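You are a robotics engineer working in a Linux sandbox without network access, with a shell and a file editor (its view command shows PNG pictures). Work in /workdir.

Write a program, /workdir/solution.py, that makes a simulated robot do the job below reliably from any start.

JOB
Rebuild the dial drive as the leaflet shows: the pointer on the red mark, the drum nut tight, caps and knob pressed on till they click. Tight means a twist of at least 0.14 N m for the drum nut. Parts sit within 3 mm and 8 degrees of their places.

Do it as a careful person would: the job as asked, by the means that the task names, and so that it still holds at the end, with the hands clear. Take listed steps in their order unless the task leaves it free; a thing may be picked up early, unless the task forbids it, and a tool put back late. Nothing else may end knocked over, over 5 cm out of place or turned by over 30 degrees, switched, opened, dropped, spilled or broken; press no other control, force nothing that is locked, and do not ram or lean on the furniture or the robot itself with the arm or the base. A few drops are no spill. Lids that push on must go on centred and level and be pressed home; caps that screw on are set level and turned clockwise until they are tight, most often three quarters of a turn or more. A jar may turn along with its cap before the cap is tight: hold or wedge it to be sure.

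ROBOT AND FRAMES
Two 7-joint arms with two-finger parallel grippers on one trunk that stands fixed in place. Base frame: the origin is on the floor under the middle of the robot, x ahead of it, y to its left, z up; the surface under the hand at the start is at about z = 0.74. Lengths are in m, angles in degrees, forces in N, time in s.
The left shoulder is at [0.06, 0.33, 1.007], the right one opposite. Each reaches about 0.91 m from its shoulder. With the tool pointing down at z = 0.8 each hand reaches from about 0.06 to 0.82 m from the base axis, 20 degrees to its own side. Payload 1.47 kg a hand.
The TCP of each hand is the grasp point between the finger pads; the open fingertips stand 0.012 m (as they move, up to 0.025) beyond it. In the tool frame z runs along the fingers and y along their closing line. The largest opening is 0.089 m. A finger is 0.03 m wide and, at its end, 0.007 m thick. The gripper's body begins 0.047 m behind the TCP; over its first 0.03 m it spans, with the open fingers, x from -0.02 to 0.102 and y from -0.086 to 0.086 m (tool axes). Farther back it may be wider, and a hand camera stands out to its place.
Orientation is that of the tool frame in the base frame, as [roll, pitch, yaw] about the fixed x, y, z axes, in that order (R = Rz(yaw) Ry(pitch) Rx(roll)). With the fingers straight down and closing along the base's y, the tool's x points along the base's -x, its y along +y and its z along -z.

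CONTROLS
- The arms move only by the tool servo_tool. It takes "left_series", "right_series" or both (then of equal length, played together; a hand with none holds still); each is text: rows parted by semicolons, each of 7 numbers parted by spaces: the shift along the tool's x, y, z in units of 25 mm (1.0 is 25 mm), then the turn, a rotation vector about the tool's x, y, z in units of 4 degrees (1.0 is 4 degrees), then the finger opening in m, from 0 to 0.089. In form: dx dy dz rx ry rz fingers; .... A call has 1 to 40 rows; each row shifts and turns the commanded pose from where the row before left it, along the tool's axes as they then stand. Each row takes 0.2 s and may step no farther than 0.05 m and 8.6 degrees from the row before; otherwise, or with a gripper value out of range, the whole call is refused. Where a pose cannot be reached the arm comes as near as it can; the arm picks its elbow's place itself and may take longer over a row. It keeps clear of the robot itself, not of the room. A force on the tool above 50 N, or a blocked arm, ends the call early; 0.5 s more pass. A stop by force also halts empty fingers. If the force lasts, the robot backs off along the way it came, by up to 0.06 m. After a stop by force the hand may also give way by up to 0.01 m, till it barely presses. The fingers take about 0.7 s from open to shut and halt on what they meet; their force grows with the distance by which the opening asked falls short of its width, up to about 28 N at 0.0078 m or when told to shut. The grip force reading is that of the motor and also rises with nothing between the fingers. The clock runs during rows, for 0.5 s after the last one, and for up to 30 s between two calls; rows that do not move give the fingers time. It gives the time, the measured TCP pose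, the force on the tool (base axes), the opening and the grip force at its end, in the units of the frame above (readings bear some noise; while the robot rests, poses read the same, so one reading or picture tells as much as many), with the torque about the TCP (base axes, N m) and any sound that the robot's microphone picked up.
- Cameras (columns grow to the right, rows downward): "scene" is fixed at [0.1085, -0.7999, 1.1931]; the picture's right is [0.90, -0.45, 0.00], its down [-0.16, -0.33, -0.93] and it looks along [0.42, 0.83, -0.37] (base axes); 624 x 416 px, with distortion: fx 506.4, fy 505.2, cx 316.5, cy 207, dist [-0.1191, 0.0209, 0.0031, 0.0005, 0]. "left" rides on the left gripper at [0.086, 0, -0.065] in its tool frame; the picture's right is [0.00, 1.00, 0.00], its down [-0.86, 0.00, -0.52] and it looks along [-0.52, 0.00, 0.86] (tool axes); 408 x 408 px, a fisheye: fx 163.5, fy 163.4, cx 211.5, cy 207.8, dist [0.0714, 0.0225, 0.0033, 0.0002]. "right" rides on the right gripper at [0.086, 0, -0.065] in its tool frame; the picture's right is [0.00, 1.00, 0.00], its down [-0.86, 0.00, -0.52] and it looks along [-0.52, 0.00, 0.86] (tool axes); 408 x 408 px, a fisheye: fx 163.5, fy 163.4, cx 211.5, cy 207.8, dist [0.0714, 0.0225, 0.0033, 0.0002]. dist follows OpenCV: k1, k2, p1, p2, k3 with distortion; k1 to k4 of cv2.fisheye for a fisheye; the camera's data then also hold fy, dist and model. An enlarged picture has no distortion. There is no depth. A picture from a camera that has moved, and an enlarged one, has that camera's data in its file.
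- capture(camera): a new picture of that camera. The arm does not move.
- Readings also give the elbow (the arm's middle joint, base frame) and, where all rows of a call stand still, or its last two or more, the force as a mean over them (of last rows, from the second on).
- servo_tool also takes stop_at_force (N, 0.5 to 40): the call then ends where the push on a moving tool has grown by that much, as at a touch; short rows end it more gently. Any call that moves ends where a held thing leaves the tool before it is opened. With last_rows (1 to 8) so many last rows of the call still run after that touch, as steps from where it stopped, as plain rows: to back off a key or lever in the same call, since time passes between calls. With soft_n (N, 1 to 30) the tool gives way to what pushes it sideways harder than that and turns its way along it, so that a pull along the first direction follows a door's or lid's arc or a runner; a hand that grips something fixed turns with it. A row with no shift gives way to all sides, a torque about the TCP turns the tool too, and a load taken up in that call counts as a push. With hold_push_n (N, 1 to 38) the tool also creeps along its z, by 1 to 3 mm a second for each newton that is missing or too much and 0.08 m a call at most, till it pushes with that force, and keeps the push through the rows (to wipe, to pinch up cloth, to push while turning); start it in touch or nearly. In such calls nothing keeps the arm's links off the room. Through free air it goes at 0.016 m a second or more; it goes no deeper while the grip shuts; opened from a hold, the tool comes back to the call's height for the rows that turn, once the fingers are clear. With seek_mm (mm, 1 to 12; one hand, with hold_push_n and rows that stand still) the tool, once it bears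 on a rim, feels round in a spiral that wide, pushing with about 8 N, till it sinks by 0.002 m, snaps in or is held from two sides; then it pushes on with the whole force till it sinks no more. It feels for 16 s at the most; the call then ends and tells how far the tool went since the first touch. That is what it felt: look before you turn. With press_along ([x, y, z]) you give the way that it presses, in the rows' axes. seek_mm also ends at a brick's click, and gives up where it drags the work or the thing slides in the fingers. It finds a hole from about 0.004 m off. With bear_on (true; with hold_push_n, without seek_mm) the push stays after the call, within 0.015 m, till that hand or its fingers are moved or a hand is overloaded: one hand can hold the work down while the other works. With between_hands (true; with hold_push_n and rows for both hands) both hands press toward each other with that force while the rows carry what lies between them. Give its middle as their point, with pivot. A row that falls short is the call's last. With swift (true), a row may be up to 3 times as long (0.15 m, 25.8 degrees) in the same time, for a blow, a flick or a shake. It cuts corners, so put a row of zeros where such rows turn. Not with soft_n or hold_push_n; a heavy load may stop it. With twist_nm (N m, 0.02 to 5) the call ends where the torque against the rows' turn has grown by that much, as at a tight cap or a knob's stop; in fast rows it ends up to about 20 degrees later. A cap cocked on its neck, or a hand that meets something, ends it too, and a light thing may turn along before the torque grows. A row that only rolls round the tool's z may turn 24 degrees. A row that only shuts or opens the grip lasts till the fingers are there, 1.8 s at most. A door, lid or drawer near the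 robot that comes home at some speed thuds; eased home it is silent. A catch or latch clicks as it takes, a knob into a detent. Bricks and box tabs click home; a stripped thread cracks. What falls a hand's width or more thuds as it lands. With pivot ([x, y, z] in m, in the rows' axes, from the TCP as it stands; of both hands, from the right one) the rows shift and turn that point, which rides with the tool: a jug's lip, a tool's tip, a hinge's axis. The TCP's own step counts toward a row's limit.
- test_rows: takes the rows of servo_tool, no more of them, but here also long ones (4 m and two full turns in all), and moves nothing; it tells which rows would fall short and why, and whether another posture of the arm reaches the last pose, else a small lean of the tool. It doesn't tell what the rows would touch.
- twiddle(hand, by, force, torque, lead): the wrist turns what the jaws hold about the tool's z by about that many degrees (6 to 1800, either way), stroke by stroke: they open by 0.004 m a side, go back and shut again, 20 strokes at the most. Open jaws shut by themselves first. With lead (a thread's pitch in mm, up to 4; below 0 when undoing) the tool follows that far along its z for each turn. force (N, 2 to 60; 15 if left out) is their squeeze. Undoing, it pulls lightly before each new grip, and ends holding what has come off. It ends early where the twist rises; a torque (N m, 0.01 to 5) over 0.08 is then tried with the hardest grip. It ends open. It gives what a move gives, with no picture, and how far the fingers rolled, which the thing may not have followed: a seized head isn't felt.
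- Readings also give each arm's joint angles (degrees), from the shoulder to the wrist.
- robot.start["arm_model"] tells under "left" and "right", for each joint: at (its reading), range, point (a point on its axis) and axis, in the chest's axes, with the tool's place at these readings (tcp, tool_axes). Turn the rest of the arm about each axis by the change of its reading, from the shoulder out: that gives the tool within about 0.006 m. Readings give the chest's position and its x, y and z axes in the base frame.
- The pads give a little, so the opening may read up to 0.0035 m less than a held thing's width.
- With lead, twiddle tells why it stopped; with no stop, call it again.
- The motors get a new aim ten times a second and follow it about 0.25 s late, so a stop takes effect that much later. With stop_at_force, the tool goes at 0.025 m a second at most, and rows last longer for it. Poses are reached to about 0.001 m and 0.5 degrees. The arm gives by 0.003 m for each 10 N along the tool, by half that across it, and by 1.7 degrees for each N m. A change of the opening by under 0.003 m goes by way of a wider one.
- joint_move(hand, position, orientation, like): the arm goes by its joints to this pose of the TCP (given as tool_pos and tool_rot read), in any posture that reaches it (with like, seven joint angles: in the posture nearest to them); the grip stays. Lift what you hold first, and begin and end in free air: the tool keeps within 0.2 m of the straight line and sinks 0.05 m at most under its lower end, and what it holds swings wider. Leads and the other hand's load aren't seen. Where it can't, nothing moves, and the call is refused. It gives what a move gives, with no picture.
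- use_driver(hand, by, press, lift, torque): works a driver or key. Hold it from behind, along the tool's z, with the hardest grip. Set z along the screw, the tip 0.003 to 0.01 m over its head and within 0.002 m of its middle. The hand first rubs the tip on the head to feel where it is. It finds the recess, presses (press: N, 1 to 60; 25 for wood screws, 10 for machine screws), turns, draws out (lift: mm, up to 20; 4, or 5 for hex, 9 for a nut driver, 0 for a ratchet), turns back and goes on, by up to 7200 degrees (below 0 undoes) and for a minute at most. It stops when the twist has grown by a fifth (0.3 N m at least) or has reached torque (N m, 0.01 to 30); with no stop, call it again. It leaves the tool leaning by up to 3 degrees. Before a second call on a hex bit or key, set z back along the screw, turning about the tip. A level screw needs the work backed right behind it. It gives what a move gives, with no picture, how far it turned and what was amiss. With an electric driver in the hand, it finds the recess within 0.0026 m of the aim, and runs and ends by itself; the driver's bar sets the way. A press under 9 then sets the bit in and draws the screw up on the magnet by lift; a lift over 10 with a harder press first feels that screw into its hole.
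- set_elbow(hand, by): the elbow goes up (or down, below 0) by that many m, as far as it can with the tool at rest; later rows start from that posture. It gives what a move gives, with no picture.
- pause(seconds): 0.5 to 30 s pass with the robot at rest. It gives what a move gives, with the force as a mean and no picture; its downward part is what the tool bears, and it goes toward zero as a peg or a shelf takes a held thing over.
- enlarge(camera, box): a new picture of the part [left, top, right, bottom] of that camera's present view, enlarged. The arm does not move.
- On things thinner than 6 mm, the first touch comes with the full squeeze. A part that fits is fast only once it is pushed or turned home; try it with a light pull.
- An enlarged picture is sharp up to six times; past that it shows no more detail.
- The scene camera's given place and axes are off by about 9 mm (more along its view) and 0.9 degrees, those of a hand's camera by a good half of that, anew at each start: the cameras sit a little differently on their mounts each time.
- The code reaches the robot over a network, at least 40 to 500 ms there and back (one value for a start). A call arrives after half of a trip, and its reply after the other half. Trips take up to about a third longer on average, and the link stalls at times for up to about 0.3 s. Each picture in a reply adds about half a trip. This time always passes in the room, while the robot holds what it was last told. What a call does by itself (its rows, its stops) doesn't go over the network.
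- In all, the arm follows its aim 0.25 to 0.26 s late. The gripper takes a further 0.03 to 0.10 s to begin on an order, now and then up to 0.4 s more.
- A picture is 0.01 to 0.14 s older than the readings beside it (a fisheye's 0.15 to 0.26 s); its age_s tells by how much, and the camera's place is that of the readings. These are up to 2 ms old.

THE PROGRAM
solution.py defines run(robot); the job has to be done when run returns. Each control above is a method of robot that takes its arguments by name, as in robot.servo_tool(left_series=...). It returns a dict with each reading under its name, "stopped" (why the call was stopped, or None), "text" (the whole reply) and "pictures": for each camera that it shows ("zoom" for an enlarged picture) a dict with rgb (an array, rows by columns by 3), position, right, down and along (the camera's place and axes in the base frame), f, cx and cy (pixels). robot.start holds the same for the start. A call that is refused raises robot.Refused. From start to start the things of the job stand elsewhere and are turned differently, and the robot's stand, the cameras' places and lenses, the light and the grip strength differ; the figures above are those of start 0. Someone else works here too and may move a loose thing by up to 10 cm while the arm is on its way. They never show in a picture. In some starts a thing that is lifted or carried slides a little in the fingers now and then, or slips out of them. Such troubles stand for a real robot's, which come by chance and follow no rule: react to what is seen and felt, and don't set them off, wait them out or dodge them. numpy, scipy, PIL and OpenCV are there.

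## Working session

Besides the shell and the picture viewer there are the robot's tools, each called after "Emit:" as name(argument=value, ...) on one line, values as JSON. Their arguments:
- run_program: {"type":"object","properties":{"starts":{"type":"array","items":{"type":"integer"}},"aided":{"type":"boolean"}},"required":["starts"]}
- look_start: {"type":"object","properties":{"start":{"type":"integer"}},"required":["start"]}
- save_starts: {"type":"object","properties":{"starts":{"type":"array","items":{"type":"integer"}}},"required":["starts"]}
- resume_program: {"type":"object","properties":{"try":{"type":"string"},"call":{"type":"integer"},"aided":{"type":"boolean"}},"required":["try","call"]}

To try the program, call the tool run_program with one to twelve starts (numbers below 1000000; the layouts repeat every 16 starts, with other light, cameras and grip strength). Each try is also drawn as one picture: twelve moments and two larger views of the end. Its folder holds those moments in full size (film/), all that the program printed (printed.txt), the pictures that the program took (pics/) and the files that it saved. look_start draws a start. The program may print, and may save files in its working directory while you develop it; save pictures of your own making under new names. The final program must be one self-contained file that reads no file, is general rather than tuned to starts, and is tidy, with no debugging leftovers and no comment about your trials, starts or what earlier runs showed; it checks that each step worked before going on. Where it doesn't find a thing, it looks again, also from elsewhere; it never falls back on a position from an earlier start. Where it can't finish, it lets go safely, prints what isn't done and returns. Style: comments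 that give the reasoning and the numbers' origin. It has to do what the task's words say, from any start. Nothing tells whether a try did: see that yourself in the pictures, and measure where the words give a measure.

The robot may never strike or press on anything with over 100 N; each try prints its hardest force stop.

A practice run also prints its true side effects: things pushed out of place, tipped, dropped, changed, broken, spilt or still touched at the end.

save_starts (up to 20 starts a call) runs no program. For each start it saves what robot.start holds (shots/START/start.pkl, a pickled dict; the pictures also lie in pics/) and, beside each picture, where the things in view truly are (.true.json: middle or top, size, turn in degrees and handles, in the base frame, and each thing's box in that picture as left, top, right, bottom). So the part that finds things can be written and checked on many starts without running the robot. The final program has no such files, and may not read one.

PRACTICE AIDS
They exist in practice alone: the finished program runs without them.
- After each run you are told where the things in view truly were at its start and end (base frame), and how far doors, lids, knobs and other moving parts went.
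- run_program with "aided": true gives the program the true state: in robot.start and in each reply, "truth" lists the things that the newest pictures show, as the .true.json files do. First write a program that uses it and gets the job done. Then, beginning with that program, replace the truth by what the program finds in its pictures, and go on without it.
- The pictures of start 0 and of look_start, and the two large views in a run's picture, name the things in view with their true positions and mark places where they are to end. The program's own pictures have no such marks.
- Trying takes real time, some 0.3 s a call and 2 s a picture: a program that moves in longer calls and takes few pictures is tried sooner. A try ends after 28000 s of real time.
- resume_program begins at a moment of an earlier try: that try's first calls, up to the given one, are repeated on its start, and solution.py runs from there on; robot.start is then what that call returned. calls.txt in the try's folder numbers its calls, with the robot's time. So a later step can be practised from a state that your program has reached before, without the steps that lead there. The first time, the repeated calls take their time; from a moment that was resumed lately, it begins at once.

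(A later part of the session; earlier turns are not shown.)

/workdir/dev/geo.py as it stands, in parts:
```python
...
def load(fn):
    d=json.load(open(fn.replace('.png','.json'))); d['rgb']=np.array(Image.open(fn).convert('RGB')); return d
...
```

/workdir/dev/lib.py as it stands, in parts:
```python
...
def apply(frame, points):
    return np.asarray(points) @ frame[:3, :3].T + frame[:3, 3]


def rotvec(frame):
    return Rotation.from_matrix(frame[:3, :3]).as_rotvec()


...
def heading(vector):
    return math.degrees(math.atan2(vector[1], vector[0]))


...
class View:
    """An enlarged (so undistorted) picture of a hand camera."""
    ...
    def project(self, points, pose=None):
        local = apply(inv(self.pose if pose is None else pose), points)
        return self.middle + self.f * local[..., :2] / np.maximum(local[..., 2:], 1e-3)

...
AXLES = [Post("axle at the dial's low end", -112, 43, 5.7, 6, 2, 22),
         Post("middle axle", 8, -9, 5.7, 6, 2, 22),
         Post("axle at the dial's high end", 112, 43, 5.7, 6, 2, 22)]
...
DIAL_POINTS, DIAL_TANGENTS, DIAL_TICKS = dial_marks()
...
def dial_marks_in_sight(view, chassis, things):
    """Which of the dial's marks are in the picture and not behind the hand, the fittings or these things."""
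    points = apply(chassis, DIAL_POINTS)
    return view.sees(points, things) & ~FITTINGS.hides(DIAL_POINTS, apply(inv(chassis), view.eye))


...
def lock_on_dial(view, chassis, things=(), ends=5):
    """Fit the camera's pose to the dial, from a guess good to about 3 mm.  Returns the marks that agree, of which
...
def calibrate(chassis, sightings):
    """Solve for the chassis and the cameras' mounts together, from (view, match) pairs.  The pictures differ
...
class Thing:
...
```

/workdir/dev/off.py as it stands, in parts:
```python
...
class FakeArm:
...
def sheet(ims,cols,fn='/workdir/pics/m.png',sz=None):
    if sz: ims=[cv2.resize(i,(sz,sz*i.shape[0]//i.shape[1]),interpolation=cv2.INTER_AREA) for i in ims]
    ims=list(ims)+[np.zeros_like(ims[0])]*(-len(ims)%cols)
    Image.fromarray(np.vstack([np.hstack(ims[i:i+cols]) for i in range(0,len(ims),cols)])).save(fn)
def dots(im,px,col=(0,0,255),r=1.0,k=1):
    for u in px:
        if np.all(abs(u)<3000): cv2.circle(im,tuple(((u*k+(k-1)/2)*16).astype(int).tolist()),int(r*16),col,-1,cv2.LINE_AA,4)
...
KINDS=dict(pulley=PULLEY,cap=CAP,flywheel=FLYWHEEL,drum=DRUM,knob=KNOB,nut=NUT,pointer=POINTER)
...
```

```bash
cd /workdir; head -c 6000 runs/014_start38/log.txt | cut -c1-250; echo; echo =====; head -90 runs/014_start36/log.txt | cut -c1-220
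```

```text
  55.3 get_bearings -> None ch [520.1  -9.5 770.5] -92.4 mark -56.1 [array([-1.1,  3.9,  4.6]), array([ 4.7,  2.5, -0.7])]
 105.3 survey -> None board [482.9  -9.4 750.5] <drum [ 383.2 -226.1  760.5] t0F> <flywheel [ 559.3 -191.2  757.5] t0F> <pulley [319.1 -77.8 755. ] t0F> <nut [ 387.6 -134.3  757. ] t0F> <cap [503.3 227.9 756.5] t0F> <cap [354.  196.7 756.5] t0F> <pul
 105.3     plan <pulley [319.1 -77.8 755. ] t0F> [ 558.4 -123.2  776.5] -> (Plan 1.9l w23 a0 h0 r48 x-0 True) 
 139.2       recognise 1 (0.8048 <pulley [318.8 -77.4 755. ] t0F>)
 144.8       #76 servo_tool l {'stop_at_force': 6} z777.4 F [-1.2, -0.2, -0.3] gap 0.0322   
 147.3   pick <pulley [319.1 -77.8 755. ] t0F> [ 558.4 -123.2  776.5] -> (l True) 
 152.2     check_load l -> None moved [-0.6  0.   0.7] pitch 0.4
 152.2     check_chassis RAISED ChassisMoved('the dial is not where it was')
 152.2   insert RAISED ChassisMoved('the dial is not where it was')
 158.2       check_load l -> None moved [-0.5  0.   0.7] pitch 0.7
 161.5       #86 servo_tool l {'stop_at_force': 3} z777.3 F [-0.2, -0.3, 0.1] gap 0.0225 stopped in row 8 (left hand): the force on the tool changed by as much as was asked; the c  
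 161.5       lower l [377.  124.4 778.4] -> -0.001086 
 164.1     set_down l -> None 
 174.3       chassis seen [ 0.06 -0.28] 0.66 148
 174.3     relocate_chassis -> None 
 174.3   recover -> None 
 183.8     relocate_chassis RAISED Trouble('the left arm did not get to [ 0.46 -0.    1.03] (out of reach)')
 183.8   recover RAISED Trouble('the left arm did not get to [ 0.46 -0.    1.03] (out of reach)')
 192.7       chassis seen [-0.41 -0.01] 0.63 148
 192.7     relocate_chassis -> None 
 192.7   recover -> None 
 201.6     relocate_chassis RAISED Trouble('the left arm did not get to [ 0.46 -0.    1.03] (out of reach)')
 201.6   recover RAISED Trouble('the left arm did not get to [ 0.46 -0.    1.03] (out of reach)')
 210.4       chassis seen [-0.05 -0.03] 0.64 148
 210.4     relocate_chassis -> None 
 210.4   recover -> None 
 219.9     relocate_chassis RAISED Trouble('the left arm did not get to [ 0.46 -0.    1.03] (out of reach)')
 219.9   recover RAISED Trouble('the left arm did not get to [ 0.46 -0.    1.03] (out of reach)')
 228.6       chassis seen [-0.08 -0.18] 0.61 148
 228.6     relocate_chassis -> None 
 228.6   recover -> None 
 237.9     relocate_chassis RAISED Trouble('the left arm did not get to [ 0.46 -0.    1.03] (out of reach)')
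 237.9   recover RAISED Trouble('the left arm did not get to [ 0.46 -0.    1.03] (out of reach)')
 246.4       chassis seen [-0.03 -0.23] 0.64 148
 246.4     relocate_chassis -> None 
 246.4   recover -> None 
 255.3     relocate_chassis RAISED Trouble('the left arm did not get to [ 0.46 -0.    1.03] (out of reach)')
 255.3   recover RAISED Trouble('the left arm did not get to [ 0.46 -0.    1.03] (out of reach)')
 263.9       chassis seen [-0.29  0.22] 0.62 148
 263.9     relocate_chassis -> None 
 263.9   recover -> None 
 267.3 do RAISED GiveUp('the pulley could not be fitted')
 267.3 EXC Traceback (most recent call last):
  File "solution.py", line 1814, in wrapped
    try: body(Spy(robot))
         ~~~~^^^^^^^^^^^^
  File "solution.py", line 1747, in run
    fitter.do(step)
    ~~~~~~~~~^^^^^^
  File "solution.py", line 1782, in g
    try: r=f(s,*a,**k)
           ~^^^^^^^^^^
  File "solution.py", line 1733, in do
    raise GiveUp(f"the {kind.name} could not be fitted")
<run_path>.GiveUp: the pulley could not be fitted

 267.3 END cpu 54

=====
  46.2 get_bearings -> None ch [ 671.3 -114.5  771.2] -89.9 mark -56.1 [array([ 5.6, -3.9,  5.4]), array([ -1.5,   2. , -11.3])]
  89.8 survey -> None board [ 634.1 -115.2  751.2] <flywheel [ 676.2 -345.1  758.2] t0F> <knob [ 552.3 -353.5  761.2] t0F> <drum [ 792.9 -177.3  761.2] t0F> <pulley [ 572.  -167.6  755.7] t0F> <pulley [473.6 -90.8 755.7]
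  89.8     plan <pulley [ 572.  -167.6  755.7] t0F> [ 714.6 -226.4  777.2] -> (Plan 2.3r w23 a0 h0 r36 x-0 True) 
 126.9       recognise 1 (0.6442 <pulley [ 569.6 -166.8  758.1] t29>)
 129.8       recognise 1 (0.828 <pulley [ 571.8 -167.6  755.7] t0F>)
 129.8     inspect <pulley [ 569.6 -166.8  758.1] t29> -> <pulley [ 571.8 -167.6  755.7] t0F> 
 129.8     plan <pulley [ 571.8 -167.6  755.7] t0F> [ 714.6 -226.4  777.2] -> (Plan 1.7r w23 a0 h0 r39 x-0 True) 
 133.8       recognise 1 (0.8471 <pulley [ 571.9 -167.9  755.7] t0F>)
 138.9       #83 servo_tool r {'stop_at_force': 6} z777.6 F [0.4, 0.2, 1.2] gap 0.0318   
 141.1   pick <pulley [ 572.  -167.6  755.7] t0F> [ 714.6 -226.4  777.2] -> (r True) 
 145.1     check_load r -> None moved [-0.4  0.1  0.7] pitch 0.7
 145.1       chassis seen [-0.48 -0.16] 0.01 112
 145.1     check_chassis r  -> True 
 148.3     check_load r -> None moved [ 0.2 -0.2  0.1] pitch 0.1
 148.3       chassis seen [-0.6  -0.24] 0.01 107
 148.3     check_chassis r  -> True 
 151.1       #95 servo_tool r {'stop_at_force': 5} z823.4 F [-0.4, -0.6, 1.1] gap 0.0224   
 155.4       #97 servo_tool r {'stop_at_force': 5} z804.1 F [-0.2, -0.7, 0.6] gap 0.0224 stopped in row 12 (right hand): the force on the tool changed by as much as was asked; the  
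 155.4     lower r [ 714.4 -225.7  804.5] -> -0.0003888 
 157.7   insert r (pulley axle at the dial's high end 6) -> True 
 158.8     check_seat  pulley -> <pulley [ 714.4 -226.5  781.1] t0> off [-0.1 -0.1 -0.6] ang 0.0 ev 0.83
 158.8   finish r (pulley axle at the dial's high end 6) -> None 
 158.8 do (pulley axle at the dial's high end 6) -> None 
 158.8     plan <pulley [473.6 -90.8 755.7] t0F> [ 662.3 -122.5  777.2] -> (Plan 1.6r w23 a0 h0 r46 x-0 True) 
 165.2       recognise 1 (0.8482 <pulley [473.2 -90.9 755.7] t0F>)
 169.6       #107 servo_tool r {'stop_at_force': 6} z778.8 F [-0.4, 0.2, 0.5] gap 0.0317   
 173.8   pick <pulley [473.6 -90.8 755.7] t0F> [ 662.3 -122.5  777.2] -> (r True) 
 178.2     check_load r -> None moved [-0.5  0.1  0.1] pitch 0.0
 178.2       chassis seen [ 0.03 -0.23] 0.08 43
 178.2     check_chassis r  -> True 
 181.6       #117 servo_tool r {'stop_at_force': 5} z821.9 F [-0.1, -0.9, -0.1] gap 0.0227   
 190.8       #124 servo_tool r {'stop_at_force': 5} z804.0 F [0.1, -1.3, 1.0] gap 0.0227 stopped in row 12 (right hand): the force on the tool changed by as much as was asked; the  
 190.8     lower r [ 662.  -122.4  804. ] -> -1.247e-05 
 193.1   insert r (pulley middle axle 6) -> True 
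 194.3     check_seat  pulley -> <pulley [ 662.2 -122.8  781.1] t0> off [-0.1 -0.3 -0.7] ang 0.0 ev 0.82
 194.3   finish r (pulley middle axle 6) -> None 
 194.3 do (pulley middle axle 6) -> None 
 194.3     plan <pulley [580.3 -58.7 755.7] t0F> [714.   -2.4 777.2] -> (Plan 4.1r w23 a170 h10 r28 x-4 True) 
 202.9       recognise 1 (0.8454 <pulley [579.9 -58.7 755.7] t0F>)
 209.9       #137 servo_tool r {'stop_at_force': 6} z778.8 F [-0.8, -0.1, -0.1] gap 0.0314   
 214.0   pick <pulley [580.3 -58.7 755.7] t0F> [714.   -2.4 777.2] -> (r True) 
 220.7     check_load r -> None moved [-0.5 -0.2  0.5] pitch 0.2
 220.7     check_chassis r  -> False 
 223.3       #147 servo_tool r {'stop_at_force': 5} z825.3 F [0.2, 0.6, 0.4] gap 0.023   
 230.5       #152 servo_tool r {'stop_at_force': 5} z805.5 F [-3.9, -1.4, 2.6] gap 0.023 stopped in row 12 (right hand): the force on the tool changed by as much as was asked; the  
 230.5     lower r [714.3  -2.5 806.2] -> -0.0007464 
 232.8   insert r (pulley axle at the dial's low end 6) -> True 
 233.9     check_seat  pulley -> <pulley [714.1  -2.5 781.4] t0> off [ 0.1 -0.1 -0.3] ang 0.0 ev 0.78
 233.9   finish r (pulley axle at the dial's low end 6) -> None 
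 233.9 do (pulley axle at the dial's low end 6) -> None 
 233.9     plan <cap [731.1  96.5 757.2] t0F> [ 714.6 -226.4  786.2] -> (Plan 2.5l w13 a10 h10 r20 x4 False) 
 246.2       recognise 1 (0.8304 <cap [731.5  97.1 757.2] t0F>)
 253.3       #166 servo_tool l {'stop_at_force': 6} z780.7 F [0.1, 0.0, -0.2] gap 0.0217   
 255.5   pick <cap [731.1  96.5 757.2] t0F> [ 714.6 -226.4  786.2] -> (l False) 
 259.6     check_load l -> None moved [ 0.2 -0.2  0.8] pitch 23.4
 263.6     check_load RAISED Trouble('the cap is not to be seen in the fingers')
 263.6   set_down RAISED Trouble('the cap is not to be seen in the fingers')
 266.3       check_load RAISED Trouble('the cap is not to be seen in the fingers')
 266.3     set_down RAISED Trouble('the cap is not to be seen in the fingers')
 266.3   recover RAISED Trouble('the cap is not to be seen in the fingers')
 269.1       check_load RAISED Trouble('the cap is not to be seen in the fingers')
 269.1     set_down RAISED Trouble('the cap is not to be seen in the fingers')
 269.1   recover RAISED Trouble('the cap is not to be seen in the fingers')
 271.8       check_load RAISED Trouble('the cap is not to be seen in the fingers')
 271.8     set_down RAISED Trouble('the cap is not to be seen in the fingers')
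 271.8   recover RAISED Trouble('the cap is not to be seen in the fingers')
 274.5       check_load RAISED Trouble('the cap is not to be seen in the fingers')
 274.5     set_down RAISED Trouble('the cap is not to be seen in the fingers')
 274.5   recover RAISED Trouble('the cap is not to be seen in the fingers')
 277.2       check_load RAISED Trouble('the cap is not to be seen in the fingers')
 277.2     set_down RAISED Trouble('the cap is not to be seen in the fingers')
 277.2   recover RAISED Trouble('the cap is not to be seen in the fingers')
 280.0       check_load RAISED Trouble('the cap is not to be seen in the fingers')
 280.0     set_down RAISED Trouble('the cap is not to be seen in the fingers')
 280.0   recover RAISED Trouble('the cap is not to be seen in the fingers')
 282.7       check_load RAISED Trouble('the cap is not to be seen in the fingers')
 282.7     set_down RAISED Trouble('the cap is not to be seen in the fingers')
 282.7   recover RAISED Trouble('the cap is not to be seen in the fingers')
 285.5       check_load RAISED Trouble('the cap is not to be seen in the fingers')
 285.5     set_down RAISED Trouble('the cap is not to be seen in the fingers')
 285.5   recover RAISED Trouble('the cap is not to be seen in the fingers')
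 288.2       check_load RAISED Trouble('the cap is not to be seen in the fingers')
 288.2     set_down RAISED Trouble('the cap is not to be seen in the fingers')
 288.2   recover RAISED Trouble('the cap is not to be seen in the fingers')
 291.0       check_load RAISED Trouble('the cap is not to be seen in the fingers')
 291.0     set_down RAISED Trouble('the cap is not to be seen in the fingers')
 291.0   recover RAISED Trouble('the cap is not to be seen in the fingers')
 293.7       check_load RAISED Trouble('the cap is not to be seen in the fingers')
 293.7     set_down RAISED Trouble('the cap is not to be seen in the fingers')
 293.7   recover RAISED Trouble('the cap is not to be seen in the fingers')
```

```bash
cd /workdir; awk '$1<760' runs/014_start39/log.txt | sed 's/stopped in row \([0-9]*\) ([a-z]* hand): the force on the tool changed by as much as was asked; the c\?/STOP\1/; s/servo_tool //' | cut -c1-190 | tail -n +3
```

```text
  97.8     plan <pulley [ 624.9 -165.2  756.3] t0F> [ 572.5 -270.3  777.8] -> (Plan 2.3r w23 a0 h0 r23 x-0 True) 
 136.6       recognise 1 (0.8107 <pulley [ 623.4 -164.9  756.3] t0F>)
 141.0       #76 r {'stop_at_force': 6} z778.8 F [0.1, -0.2, -0.6] gap 0.0319   
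 144.5   pick <pulley [ 624.9 -165.2  756.3] t0F> [ 572.5 -270.3  777.8] -> (r True) 
 148.6     check_load r -> None moved [-0.3 -0.2  1.4] pitch 0.3
 148.6       chassis seen [1.18 0.38] 0.05 112
 148.6     check_chassis r  -> True 
 151.8       #85 r {'stop_at_force': 5} z825.0 F [0.3, 0.2, -0.3] gap 0.0227   
 155.8       #87 r {'stop_at_force': 5} z808.9 F [-0.3, -1.3, -0.8] gap 0.0227 STOP10 
 158.6       #89 r {'stop_at_force': 5} z804.6 F [0.1, -1.4, 0.4] gap 0.0227 STOP4  
 158.6     lower r [ 574.1 -270.1  806.1] -> -0.001537 
 161.1   insert r (pulley axle at the dial's high end 6) -> True 
 162.4     check_seat  pulley -> <pulley [ 573.8 -269.9  781.4] t0> off [ 0.   0.1 -0.9] ang 0.0 ev 0.84
 162.4   finish r (pulley axle at the dial's high end 6) -> None 
 162.4 do (pulley axle at the dial's high end 6) -> None 
 162.4     plan <pulley [495.6  23.8 756.3] t0F> [ 524.8 -164.4  777.8] -> (Plan 1.6r w23 a0 h0 r54 x-0 True) 
 169.5       recognise 1 (0.6517 <pulley [494.9  24.8 756.4] t12>)
 173.1       recognise 1 (0.8558 <pulley [495.8  24.6 756.3] t0F>)
 173.1     inspect <pulley [494.9  24.8 756.4] t12> -> <pulley [495.8  24.6 756.3] t0F> 
 173.1     plan <pulley [495.8  24.6 756.3] t0F> [ 524.8 -164.4  777.8] -> (Plan 1.6r w23 a0 h0 r50 x-0 True) 
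 177.8       recognise 1 (0.8424 <pulley [495.6  24.3 756.3] t0F>)
 183.4       #106 r {'stop_at_force': 6} z778.8 F [0.2, 0.7, 1.1] gap 0.0318   
 184.6   pick <pulley [495.6  23.8 756.3] t0F> [ 524.8 -164.4  777.8] -> (r True) 
 189.3     check_load r -> None moved [-0.2 -0.2  0.7] pitch 0.5
 189.3       chassis seen [-0.99 -0.96] -0.05 51
 189.3     check_chassis r  -> True 
 192.5       #113 r {'stop_at_force': 5} z823.1 F [-0.1, -0.4, -0.2] gap 0.0232   
 202.2       #120 r {'stop_at_force': 5} z805.0 F [0.4, 0.1, 0.9] gap 0.0232 STOP12 
 202.2     lower r [ 523.6 -164.9  805.6] -> -0.0005743 
 204.7   insert r (pulley middle axle 6) -> True 
 206.0     check_seat  pulley -> <pulley [ 524.  -165.1  781.1] t0> off [ 0.1  0.3 -1.3] ang 0.0 ev 0.78
 206.0   finish r (pulley middle axle 6) -> None 
 206.0 do (pulley middle axle 6) -> None 
 206.0     plan <pulley [531.2 108.1 756.3] t0F> [579.5 -47.  777.8] -> (Plan 2.3r w23 a0 h0 r51 x-0 True) 
 211.9   pick RAISED Trouble('the right arm did not get to [0.53 0.11 0.81] (out of reach)')
 218.2     relocate_chassis RAISED Trouble('the right arm did not get to [ 0.48 -0.15  1.03] (out of reach)')
 218.2   recover RAISED Trouble('the right arm did not get to [ 0.48 -0.15  1.03] (out of reach)')
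 226.8       chassis seen [-0.18  0.65] -0.28 145
 226.8     relocate_chassis -> None 
 226.8   recover -> None 
 230.4   check_seat  pulley -> None None
 284.5   survey -> None board [ 496.6 -156.6  751.8] <cap [ 446.2 -101.9  757.8] t0F> <flywheel [ 375.3 -268.1  758.8] t0F> <nut [ 297.1 -231.7  747.3] t0F> <pulley [531.  108.  756.3] t0F> 
 284.5     plan <pulley [531.  108.  756.3] t0F> [579.4 -46.3 777.8] -> (Plan 1.8l w23 a0 h0 r86 x-0 True) 
 312.0       recognise 1 (0.8467 <pulley [531.3 108.9 756.3] t0F>)
 316.7       #184 l {'stop_at_force': 6} z778.4 F [0.2, -0.1, 0.1] gap 0.0319   
 319.2   pick <pulley [531.  108.  756.3] t0F> [579.4 -46.3 777.8] -> (l True) 
 323.1     check_load l -> None moved [-1.1 -0.2  1.1] pitch 0.4
 323.1       chassis seen [-1.2   0.05] 0.15 110
 323.1     check_chassis l  -> True 
 326.4       #192 l {'stop_at_force': 5} z824.3 F [0.5, 0.2, -0.7] gap 0.0229   
 332.0       #195 l {'stop_at_force': 5} z804.8 F [0.3, 1.2, 0.0] gap 0.0229 STOP12  
 332.0     lower l [577.4 -46.5 805.6] -> -0.0007903 
 334.8   insert l (pulley axle at the dial's low end 6) -> True 
 336.0     check_seat  pulley -> <pulley [577.9 -46.1 782.3] t0> off [-0.  0. -0.] ang 0.0 ev 0.85
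 336.0   finish l (pulley axle at the dial's low end 6) -> None 
 336.0 do (pulley axle at the dial's low end 6) -> None 
 336.0     plan <cap [ 446.2 -101.9  757.8] t0F> [ 571.6 -270.1  786.8] -> (Plan 2.0r w13 a0 h0 r39 x-4 True) 
 347.5       recognise 1 (0.8153 <cap [ 446.6 -101.7  757.8] t0F>)
 356.5       #210 r {'stop_at_force': 6} z779.3 F [0.0, -0.7, -0.5] gap 0.0216   
 357.7   pick <cap [ 446.2 -101.9  757.8] t0F> [ 571.6 -270.1  786.8] -> (r True) 
 362.2     check_load r -> None moved [ 0.1 -0.2  0.5] pitch 1.6
 362.2       chassis seen [2.13 0.1 ] -0.08 113
 362.2     check_chassis r  -> True 
 365.6       #217 r {'stop_at_force': 5} z824.7 F [-0.7, -0.1, 0.5] gap 0.0128   
 370.2       #220 r {'stop_at_force': 5} z815.3 F [-0.5, -0.4, 0.4] gap 0.0128 STOP8  
 370.2     lower r [ 570.3 -267.   814.3] -> 0.0009808 
 372.2       #221 r {'stop_at_force': 14} z813.8 F [-2.7, -1.8, 8.8] gap 0.0128  snap 
 375.2   insert r (cap axle at the dial's high end 15) -> True 
 376.5     check_seat  cap -> <cap [ 573.7 -269.9  793.3] t0> off [0.1 0.2 0.4] ang 0.0 ev 0.79
 376.5   finish r (cap axle at the dial's high end 15) -> None 
 376.5 do (cap axle at the dial's high end 15) -> None 
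 376.5     plan <cap [373.5 -38.5 757.8] t0F> [ 524.7 -164.5  786.8] -> (Plan 1.2r w13 a0 h0 r50 x-0 True) 
 382.1       recognise 1 (0.8164 <cap [372.4 -37.3 757.8] t0F>)
 387.7       #232 r {'stop_at_force': 6} z779.3 F [-0.1, -0.7, 0.6] gap 0.0216   
 388.9   pick <cap [373.5 -38.5 757.8] t0F> [ 524.7 -164.5  786.8] -> (r True) 
 392.8     check_load r -> None moved [ 0.3 -0.   0.3] pitch 1.7
 392.8       chassis seen [-1.24 -0.44] -0.15 67
 392.8     check_chassis r  -> True 
 395.9       #239 r {'stop_at_force': 5} z825.6 F [0.5, -0.2, 0.5] gap 0.0127   
 404.6       #246 r {'stop_at_force': 5} z816.1 F [0.4, 0.0, 0.2] gap 0.0127 STOP7  
 404.6     lower r [ 523.5 -165.   814.8] -> 0.001335 
 406.6       #247 r {'stop_at_force': 14} z814.6 F [-5.0, -1.5, 9.9] gap 0.0127  snap 
 409.6   insert r (cap middle axle 15) -> True 
 410.9     check_seat  cap -> <cap [ 523.4 -164.9  793.4] t0> off [0.  0.  0.6] ang 0.0 ev 0.83
 410.9   finish r (cap middle axle 15) -> None 
 410.9 do (cap middle axle 15) -> None 
 410.9     plan <cap [581.2  52.8 757.8] t0F> [579.3 -46.7 786.8] -> (Plan 1.2r w13 a0 h0 r54 x-0 True) 
 416.1       recognise 1 (0.8653 <cap [580.6  55.  757.8] t0F>)
 420.9       #257 r {'stop_at_force': 6} z779.6 F [0.6, 0.6, -0.9] gap 0.0219   
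 422.2   pick <cap [581.2  52.8 757.8] t0F> [579.3 -46.7 786.8] -> (r True) 
 425.6     check_load r -> None moved [0.1 0.  0. ] pitch 1.8
 425.6       chassis seen [-1.29  0.86] 0.13 143
 425.6     check_chassis r  -> True 
 428.6       #264 r {'stop_at_force': 5} z826.1 F [0.8, 0.1, -0.5] gap 0.0127   
 435.2       #269 r {'stop_at_force': 5} z817.3 F [-0.7, -1.8, 0.8] gap 0.0127 STOP7  
 435.2     lower r [577.3 -45.6 815.7] -> 0.001589 
 437.3       #270 r {'stop_at_force': 14} z815.9 F [-3.8, -3.7, 8.0] gap 0.0127  snap 
 440.2   insert r (cap axle at the dial's low end 15) -> True 
 441.5     check_seat  cap -> <cap [577.7 -45.8 793.3] t0> off [-0.  -0.1  0.5] ang 0.0 ev 0.86
 441.5   finish r (cap axle at the dial's low end 15) -> None 
 441.5 do (cap axle at the dial's low end 15) -> None 
 441.5     plan <pointer [ 422.3 -366.   760.3] t0F> [ 576.  -101.7  774.3] -> (Plan 1.1r w16 a0 h0 r194 x-0 True) 
 452.7       recognise 1 (0.7333 <pointer [ 421.9 -366.7  760.3] t0F>)
 461.2       #283 r {'stop_at_force': 6} z784.6 F [-0.1, 0.7, -0.1] gap 0.0247   
 466.7   pick <pointer [ 422.3 -366.   760.3] t0F> [ 576.  -101.7  774.3] -> (r True) 
 473.2     check_load r -> None moved [-0.   0.1  0.5] pitch 0.6
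 473.2     check_chassis r  -> False 
 477.1       #294 r {'stop_at_force': 5} z819.2 F [-0.2, -0.3, -0.2] gap 0.0159   
 486.2       #301 r {'stop_at_force': 5} z807.6 F [0.2, 0.1, 0.8] gap 0.0159 STOP9  
 486.2     lower r [ 575.9 -101.4  807.4] -> 0.0002091 
 488.9   insert r (pointer None 2.5) -> True 
 490.2     check_seat  pointer -> <pointer [ 576.6 -103.6  780.8] t5> off [ 0.9 -2.7 -2. ] ang 5.3 ev 0.80
 496.9       #308 r {'stop_at_force': 4} z815.1 F [0.1, -0.2, 1.0] gap 0.0 STOP8  
 496.9       lower r [ 576.3 -102.9  809.9] -> 0.005235 
 499.1       #309 r {'stop_at_force': 18} z815.1 F [-2.2, 0.8, 11.2] gap 0.0   
 502.2       #310 r {'stop_at_force': 32} z814.9 F [-7.1, -6.9, 30.1] gap 0.0   
 505.2     press <pointer [ 576.6 -103.6  780.8] t5> -> r 
 506.4     check_seat  pointer -> <pointer [ 575.6 -101.7  784. ] t3> off [0.  0.1 1.2] ang 3.3 ev 0.72
 506.4   finish r (pointer None 2.5) -> None 
 506.4 do (pointer None 2.5) -> None 
 506.4     plan <flywheel [ 375.3 -268.1  758.8] t0F> [ 504.2 -227.6  775.8] -> (Plan 0.4r w48 a0 h0 r54 x4 True) 
 512.5       recognise 1 (0.8961 <flywheel [ 375.7 -267.3  758.8] t0F>)
 520.7       #323 r {'stop_at_force': 6} z777.5 F [0.3, -0.7, -0.2] gap 0.0575   
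 522.5   pick <flywheel [ 375.3 -268.1  758.8] t0F> [ 504.2 -227.6  775.8] -> (r True) 
 526.3     check_load r -> None moved [-0.3  0.3  1. ] pitch 0.4
 526.3     check_chassis RAISED ChassisMoved('the dial is not where it was')
 526.3   insert RAISED ChassisMoved('the dial is not where it was')
 531.8       check_load r -> None moved [ 0.2  0.1 -0.8] pitch 0.4
 534.9       #332 r {'stop_at_force': 3} z777.5 F [0.4, -1.1, -1.3] gap 0.048 STOP9  
 534.9       lower r [413.3 -25.  777.7] -> -0.0001594 
 537.6     set_down r -> None 
 547.8       chassis seen [-0.62 -1.18] -0.24 144
 547.8     relocate_chassis -> None 
 547.8   recover -> None 
 551.2   check_seat  flywheel -> None None
 600.1   survey -> None board [ 496.5 -157.1  751.8] <nut [ 297.4 -231.8  747.3] t0F> <knob [ 622.7 -296.6  761.8] t0F> <flywheel [408.2 -25.6 758.8] t0F> <drum [ 530.  -347.4  761.8] t0F> L
 600.1     plan <flywheel [408.2 -25.6 758.8] t0F> [ 509.6 -228.9  769.8] -> (Plan 0.9r w48 a180 h0 r47 x-0 True) 
 630.9       recognise 1 (0.8605 <flywheel [408.4 -24.7 758.3] t0>)
 634.7       recognise 1 (0.8712 <flywheel [408.2 -24.5 758.8] t0F>)
 634.7     inspect <flywheel [408.4 -24.7 758.3] t0> -> <flywheel [408.2 -24.5 758.8] t0F> 
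 634.7     plan <flywheel [408.2 -24.5 758.8] t0F> [ 509.6 -228.9  769.8] -> (Plan 0.3r w48 a0 h0 r46 x0 True) 
 638.3       recognise 1 (0.8856 <flywheel [408.2 -24.3 758.8] t0F>)
 647.2       #399 r {'stop_at_force': 6} z777.3 F [0.0, 0.7, 0.3] gap 0.0568   
 650.1   pick <flywheel [408.2 -25.6 758.8] t0F> [ 509.6 -228.9  769.8] -> (r True) 
 654.2     check_load r -> None moved [ 0.  -0.   0.6] pitch 0.1
 654.2     check_chassis RAISED ChassisMoved('the dial is not where it was')
 654.2   insert RAISED ChassisMoved('the dial is not where it was')
 659.0       check_load r -> None moved [ 0.2 -0.1 -0.2] pitch 0.1
 662.2       #409 r {'stop_at_force': 3} z777.7 F [0.7, 0.1, 0.3] gap 0.0477 STOP9  
 662.2       lower r [ 397.5 -115.   777.7] -> -4.945e-05 
 664.7     set_down r -> None 
 674.5       chassis seen [-0.72  0.39] -0.27 144
 674.5     relocate_chassis -> None 
 674.5   recover -> None 
 678.0   check_seat  flywheel -> None None
 727.9   survey -> None board [ 497.  -157.2  751.8] <nut [ 297.2 -232.   747.3] t0F> <drum [ 528.9 -347.7  761.8] t0F> <flywheel [ 396.9 -113.6  758.8] t0F> <knob [ 623.7 -298.7  761.8] t0F
 727.9     plan <flywheel [ 396.9 -113.6  758.8] t0F> [ 505.9 -228.3  775.8] -> (Plan 0.9r w48 a0 h0 r46 x0 True) 
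 751.7       recognise 1 (0.8574 <flywheel [ 397.7 -114.4  758.3] t0>)
 755.3       recognise 1 (0.8772 <flywheel [ 397.5 -114.2  758.8] t0F>)
 755.3     inspect <flywheel [ 397.7 -114.4  758.3] t0> -> <flywheel [ 397.5 -114.2  758.8] t0F> 
 755.3     plan <flywheel [ 397.5 -114.2  758.8] t0F> [ 505.9 -228.3  775.8] -> (Plan 0.3r w48 a0 h0 r50 x0 True) 
 759.4       recognise 1 (0.8641 <flywheel [ 397.2 -114.5  758.8] t0F>)
```

```bash
cd /workdir/dev; sed -n 78,95p ../runs/014_start38/calls.txt | cut -c1-200; cat >> off.py <<'E'
def rundata(run,start):
    D=pickle.load(open(f'/workdir/runs/{run:03d}_start{start}/data.pkl','rb'))
    for e in D['log']:
        a=FakeArm(e['side']); a.pose=e['hand']; a.gap=e['gap']; a.mount=e['mount']; e['view']=View(e['pic'],a)
        e['held']=e['load'] and Thing(KINDS[e['load'][0]],e['hand']@e['load'][1])
    return D
def label(im,t):
    im=np.ascontiguousarray(im); cv2.putText(im,t,(4,14),0,0.45,(0,0,0),3); cv2.putText(im,t,(4,14),0,0.45,(255,255,255),1); return im
def full(v,pts=(),sz=400,cols=((255,0,255),(0,255,255),(255,255,0))):
    k=sz/v.rgb.shape[1]; im=cv2.resize(v.rgb,(sz,sz),interpolation=cv2.INTER_AREA if k<1 else cv2.INTER_CUBIC)
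    for p,c in zip(pts,cols): dots(im,v.project(p),c,1.0,k)
    return im
E
cat > t26.py <<'E'
from off import *
ims=[]
for st,sel in((38,[0]),(39,[6,7,8]),(36,[2,3])):
    D=rundata(14,st)
    E=[e for e in D['log'] if e['tag']=='check_chassis']
    for i in sel:
        if i>=len(E): continue
        e=E[i]; v=e['view']; ch=e['chassis']
        s=dial_marks_in_sight(v,ch,[e['held']])
        ims.append(label(full(v,[apply(ch,DIAL_POINTS[s])]),f"{st} {e['t']:.0f} {v.rgb.shape} f{v.f:.0f}"))
sheet(ims,3)
E
python3 t26.py
```

```text
78 147.3 s servo_tool
79 150.9 s servo_tool
80 152.2 s pause
81 152.3 s enlarge
82 152.9 s enlarge
83 156.9 s servo_tool
84 158.2 s pause
85 158.3 s enlarge
86 161.5 s servo_tool
87 162.8 s servo_tool
88 164.1 s servo_tool
89 165.3 s servo_tool
90 166.9 s servo_tool
91 169.4 s servo_tool
92 170.7 s pause
93 170.8 s enlarge
94 173.0 s servo_tool
95 174.3 s pause
```

View /workdir/pics/m.png

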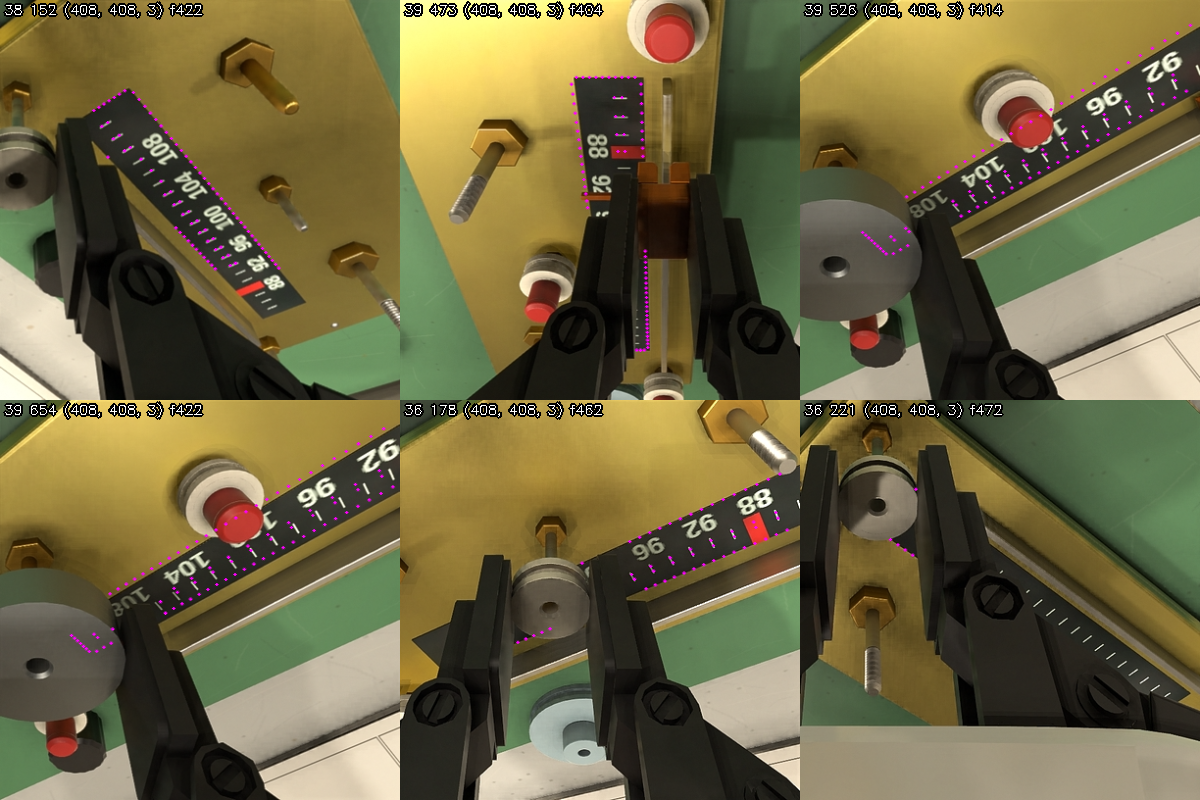

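```bash
cd /workdir/dev; cat > t27.py <<'E'
from off import *
def six(m): return np.r_[m[:3,3]*1000,np.degrees(rotvec(m))]
for st in(39,38,36):
    D=rundata(14,st); A={s:FakeArm(s) for s in('left','right')}
    for s in A: A[s].mount=D['mounts'][s].copy()
    E=[e for e in D['log'] if e['tag'] in('get_bearings','check_chassis','relocate_chassis','survey') and e['chassis'] is not None and e['t']<700]
    for e in E: e['view'].arm=A[e['side']]
    ch=[e for e in E if e['tag']=='survey'][0]['chassis']
    print(st,'start',ch[:3,3]*1000,heading(ch[:3,0]),six(A['left'].mount),six(A['right'].mount))
    for it in range(3):
        S=[];T=[]
        for e in E:
            m=lock_on_dial(e['view'],ch,[e['held']] if e['held'] else [],0)
            if m: S.append((e['view'],m)); T.append(e['tag'][:3]+e['side'][0])
        ch,res=calibrate(ch,S)
        print(len(S),'of',len(E),ch[:3,3]*1000,'%.2f'%heading(ch[:3,0]),six(A['left'].mount),six(A['right'].mount))
    print([f'{t}{r:.2f}' for t,r in zip(T,res)])
    print([apply(ch,p.foot)[:2]*1000 for p in AXLES])
E
python3 t27.py
```

```text
39 start [ 532.89 -157.08  771.83] -91.73914644062131 [  2.28   4.58 -11.12   0.04  -0.08   0.84] [-1.51 -5.44 -3.13 -0.12 -0.42  0.32]
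30 of 64 [ 532.96 -157.32  771.78] -91.03 [  0.85   3.43 -11.07  -0.27   0.33   0.31] [-1.91 -4.72 -3.1   0.09 -0.31 -0.35]
32 of 64 [ 532.97 -157.34  771.74] -91.04 [  0.82   3.39 -11.04  -0.28   0.33   0.32] [-1.99 -4.68 -3.1   0.1  -0.29 -0.35]
31 of 64 [ 532.96 -157.32  771.76] -91.03 [  0.85   3.41 -11.05  -0.27   0.33   0.31] [-1.92 -4.68 -3.1   0.1  -0.3  -0.36]
['getl0.21', 'getl0.18', 'getl0.27', 'getl0.40', 'getr0.20', 'getr0.19', 'getr0.19', 'getr0.26', 'surr0.10', 'surr0.15', 'surl0.17', 'surl0.46', 'cher0.26', 'cher0.59', 'relr0.25', 'relr0.13', 'surr0.12', 'surl0.14', 'chel0.33', 'cher0.18', 'cher0.23', 'cher0.15', 'relr0.10', 'relr0.19', 'surr0.23', 'surr0.20', 'surl0.44', 'cher0.38', 'relr0.14', 'relr0.28', 'surr0.37']
[array([577.96, -46.11]), array([ 523.81, -165.16]), array([ 573.94, -270.08])]
38 start [520.09  -9.53 770.54] -92.39093510759376 [-1.09  3.91  4.59 -0.19  0.65  0.06] [ 4.72  2.46 -0.71 -0.07 -0.51  0.52]
24 of 33 [520.07  -9.59 770.5 ] -92.25 [-2.12  3.81  4.53 -0.22  0.94 -0.05] [ 4.71  1.31 -0.62 -0.38 -0.51  0.4 ]
24 of 33 [520.07  -9.59 770.5 ] -92.25 [-2.12  3.81  4.53 -0.22  0.94 -0.05] [ 4.7   1.31 -0.62 -0.38 -0.5   0.4 ]
24 of 33 [520.07  -9.59 770.5 ] -92.25 [-2.12  3.81  4.53 -0.22  0.94 -0.05] [ 4.7   1.31 -0.62 -0.38 -0.5   0.4 ]
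['getl0.12', 'getl0.30', 'getl0.23', 'getl0.42', 'getr0.09', 'getr0.30', 'getr0.19', 'getr0.31', 'surr0.10', 'surr0.13', 'surl0.15', 'surl0.28', 'rell0.21', 'rell0.28', 'rell0.21', 'rell0.19', 'rell0.17', 'rell0.13', 'rell0.20', 'rell0.14', 'rell0.18', 'rell0.16', 'rell0.19', 'rell0.25']
[array([567.43, 100.64]), array([510.77, -17.23]), array([ 558.65, -123.19])]
36 start [ 671.31 -114.51  771.22] -89.8648871523943 [ 5.64 -3.94  5.39 -0.25  0.42 -0.65] [ -1.48   2.03 -11.28   0.56  -0.2    0.07]
15 of 24 [ 671.32 -114.47  771.24] -90.01 [ 5.01 -4.17  5.41 -0.32  0.59 -0.54] [ -0.55   1.58 -11.24   0.43  -0.41   0.19]
15 of 24 [ 671.32 -114.47  771.24] -90.01 [ 5.02 -4.16  5.41 -0.31  0.58 -0.54] [ -0.55   1.58 -11.23   0.43  -0.41   0.19]
15 of 24 [ 671.32 -114.47  771.24] -90.01 [ 5.01 -4.16  5.41 -0.31  0.59 -0.54] [ -0.55   1.58 -11.23   0.43  -0.41   0.19]
['getl0.27', 'getl0.13', 'getl0.12', 'getl0.33', 'getr0.15', 'getr0.10', 'getr0.42', 'getr0.11', 'surr0.07', 'surr0.37', 'surl0.09', 'surl0.11', 'cher0.11', 'cher0.14', 'cher0.39']
[array([714.33,  -2.47]), array([ 662.32, -122.46]), array([ 714.3 , -226.47])]
```

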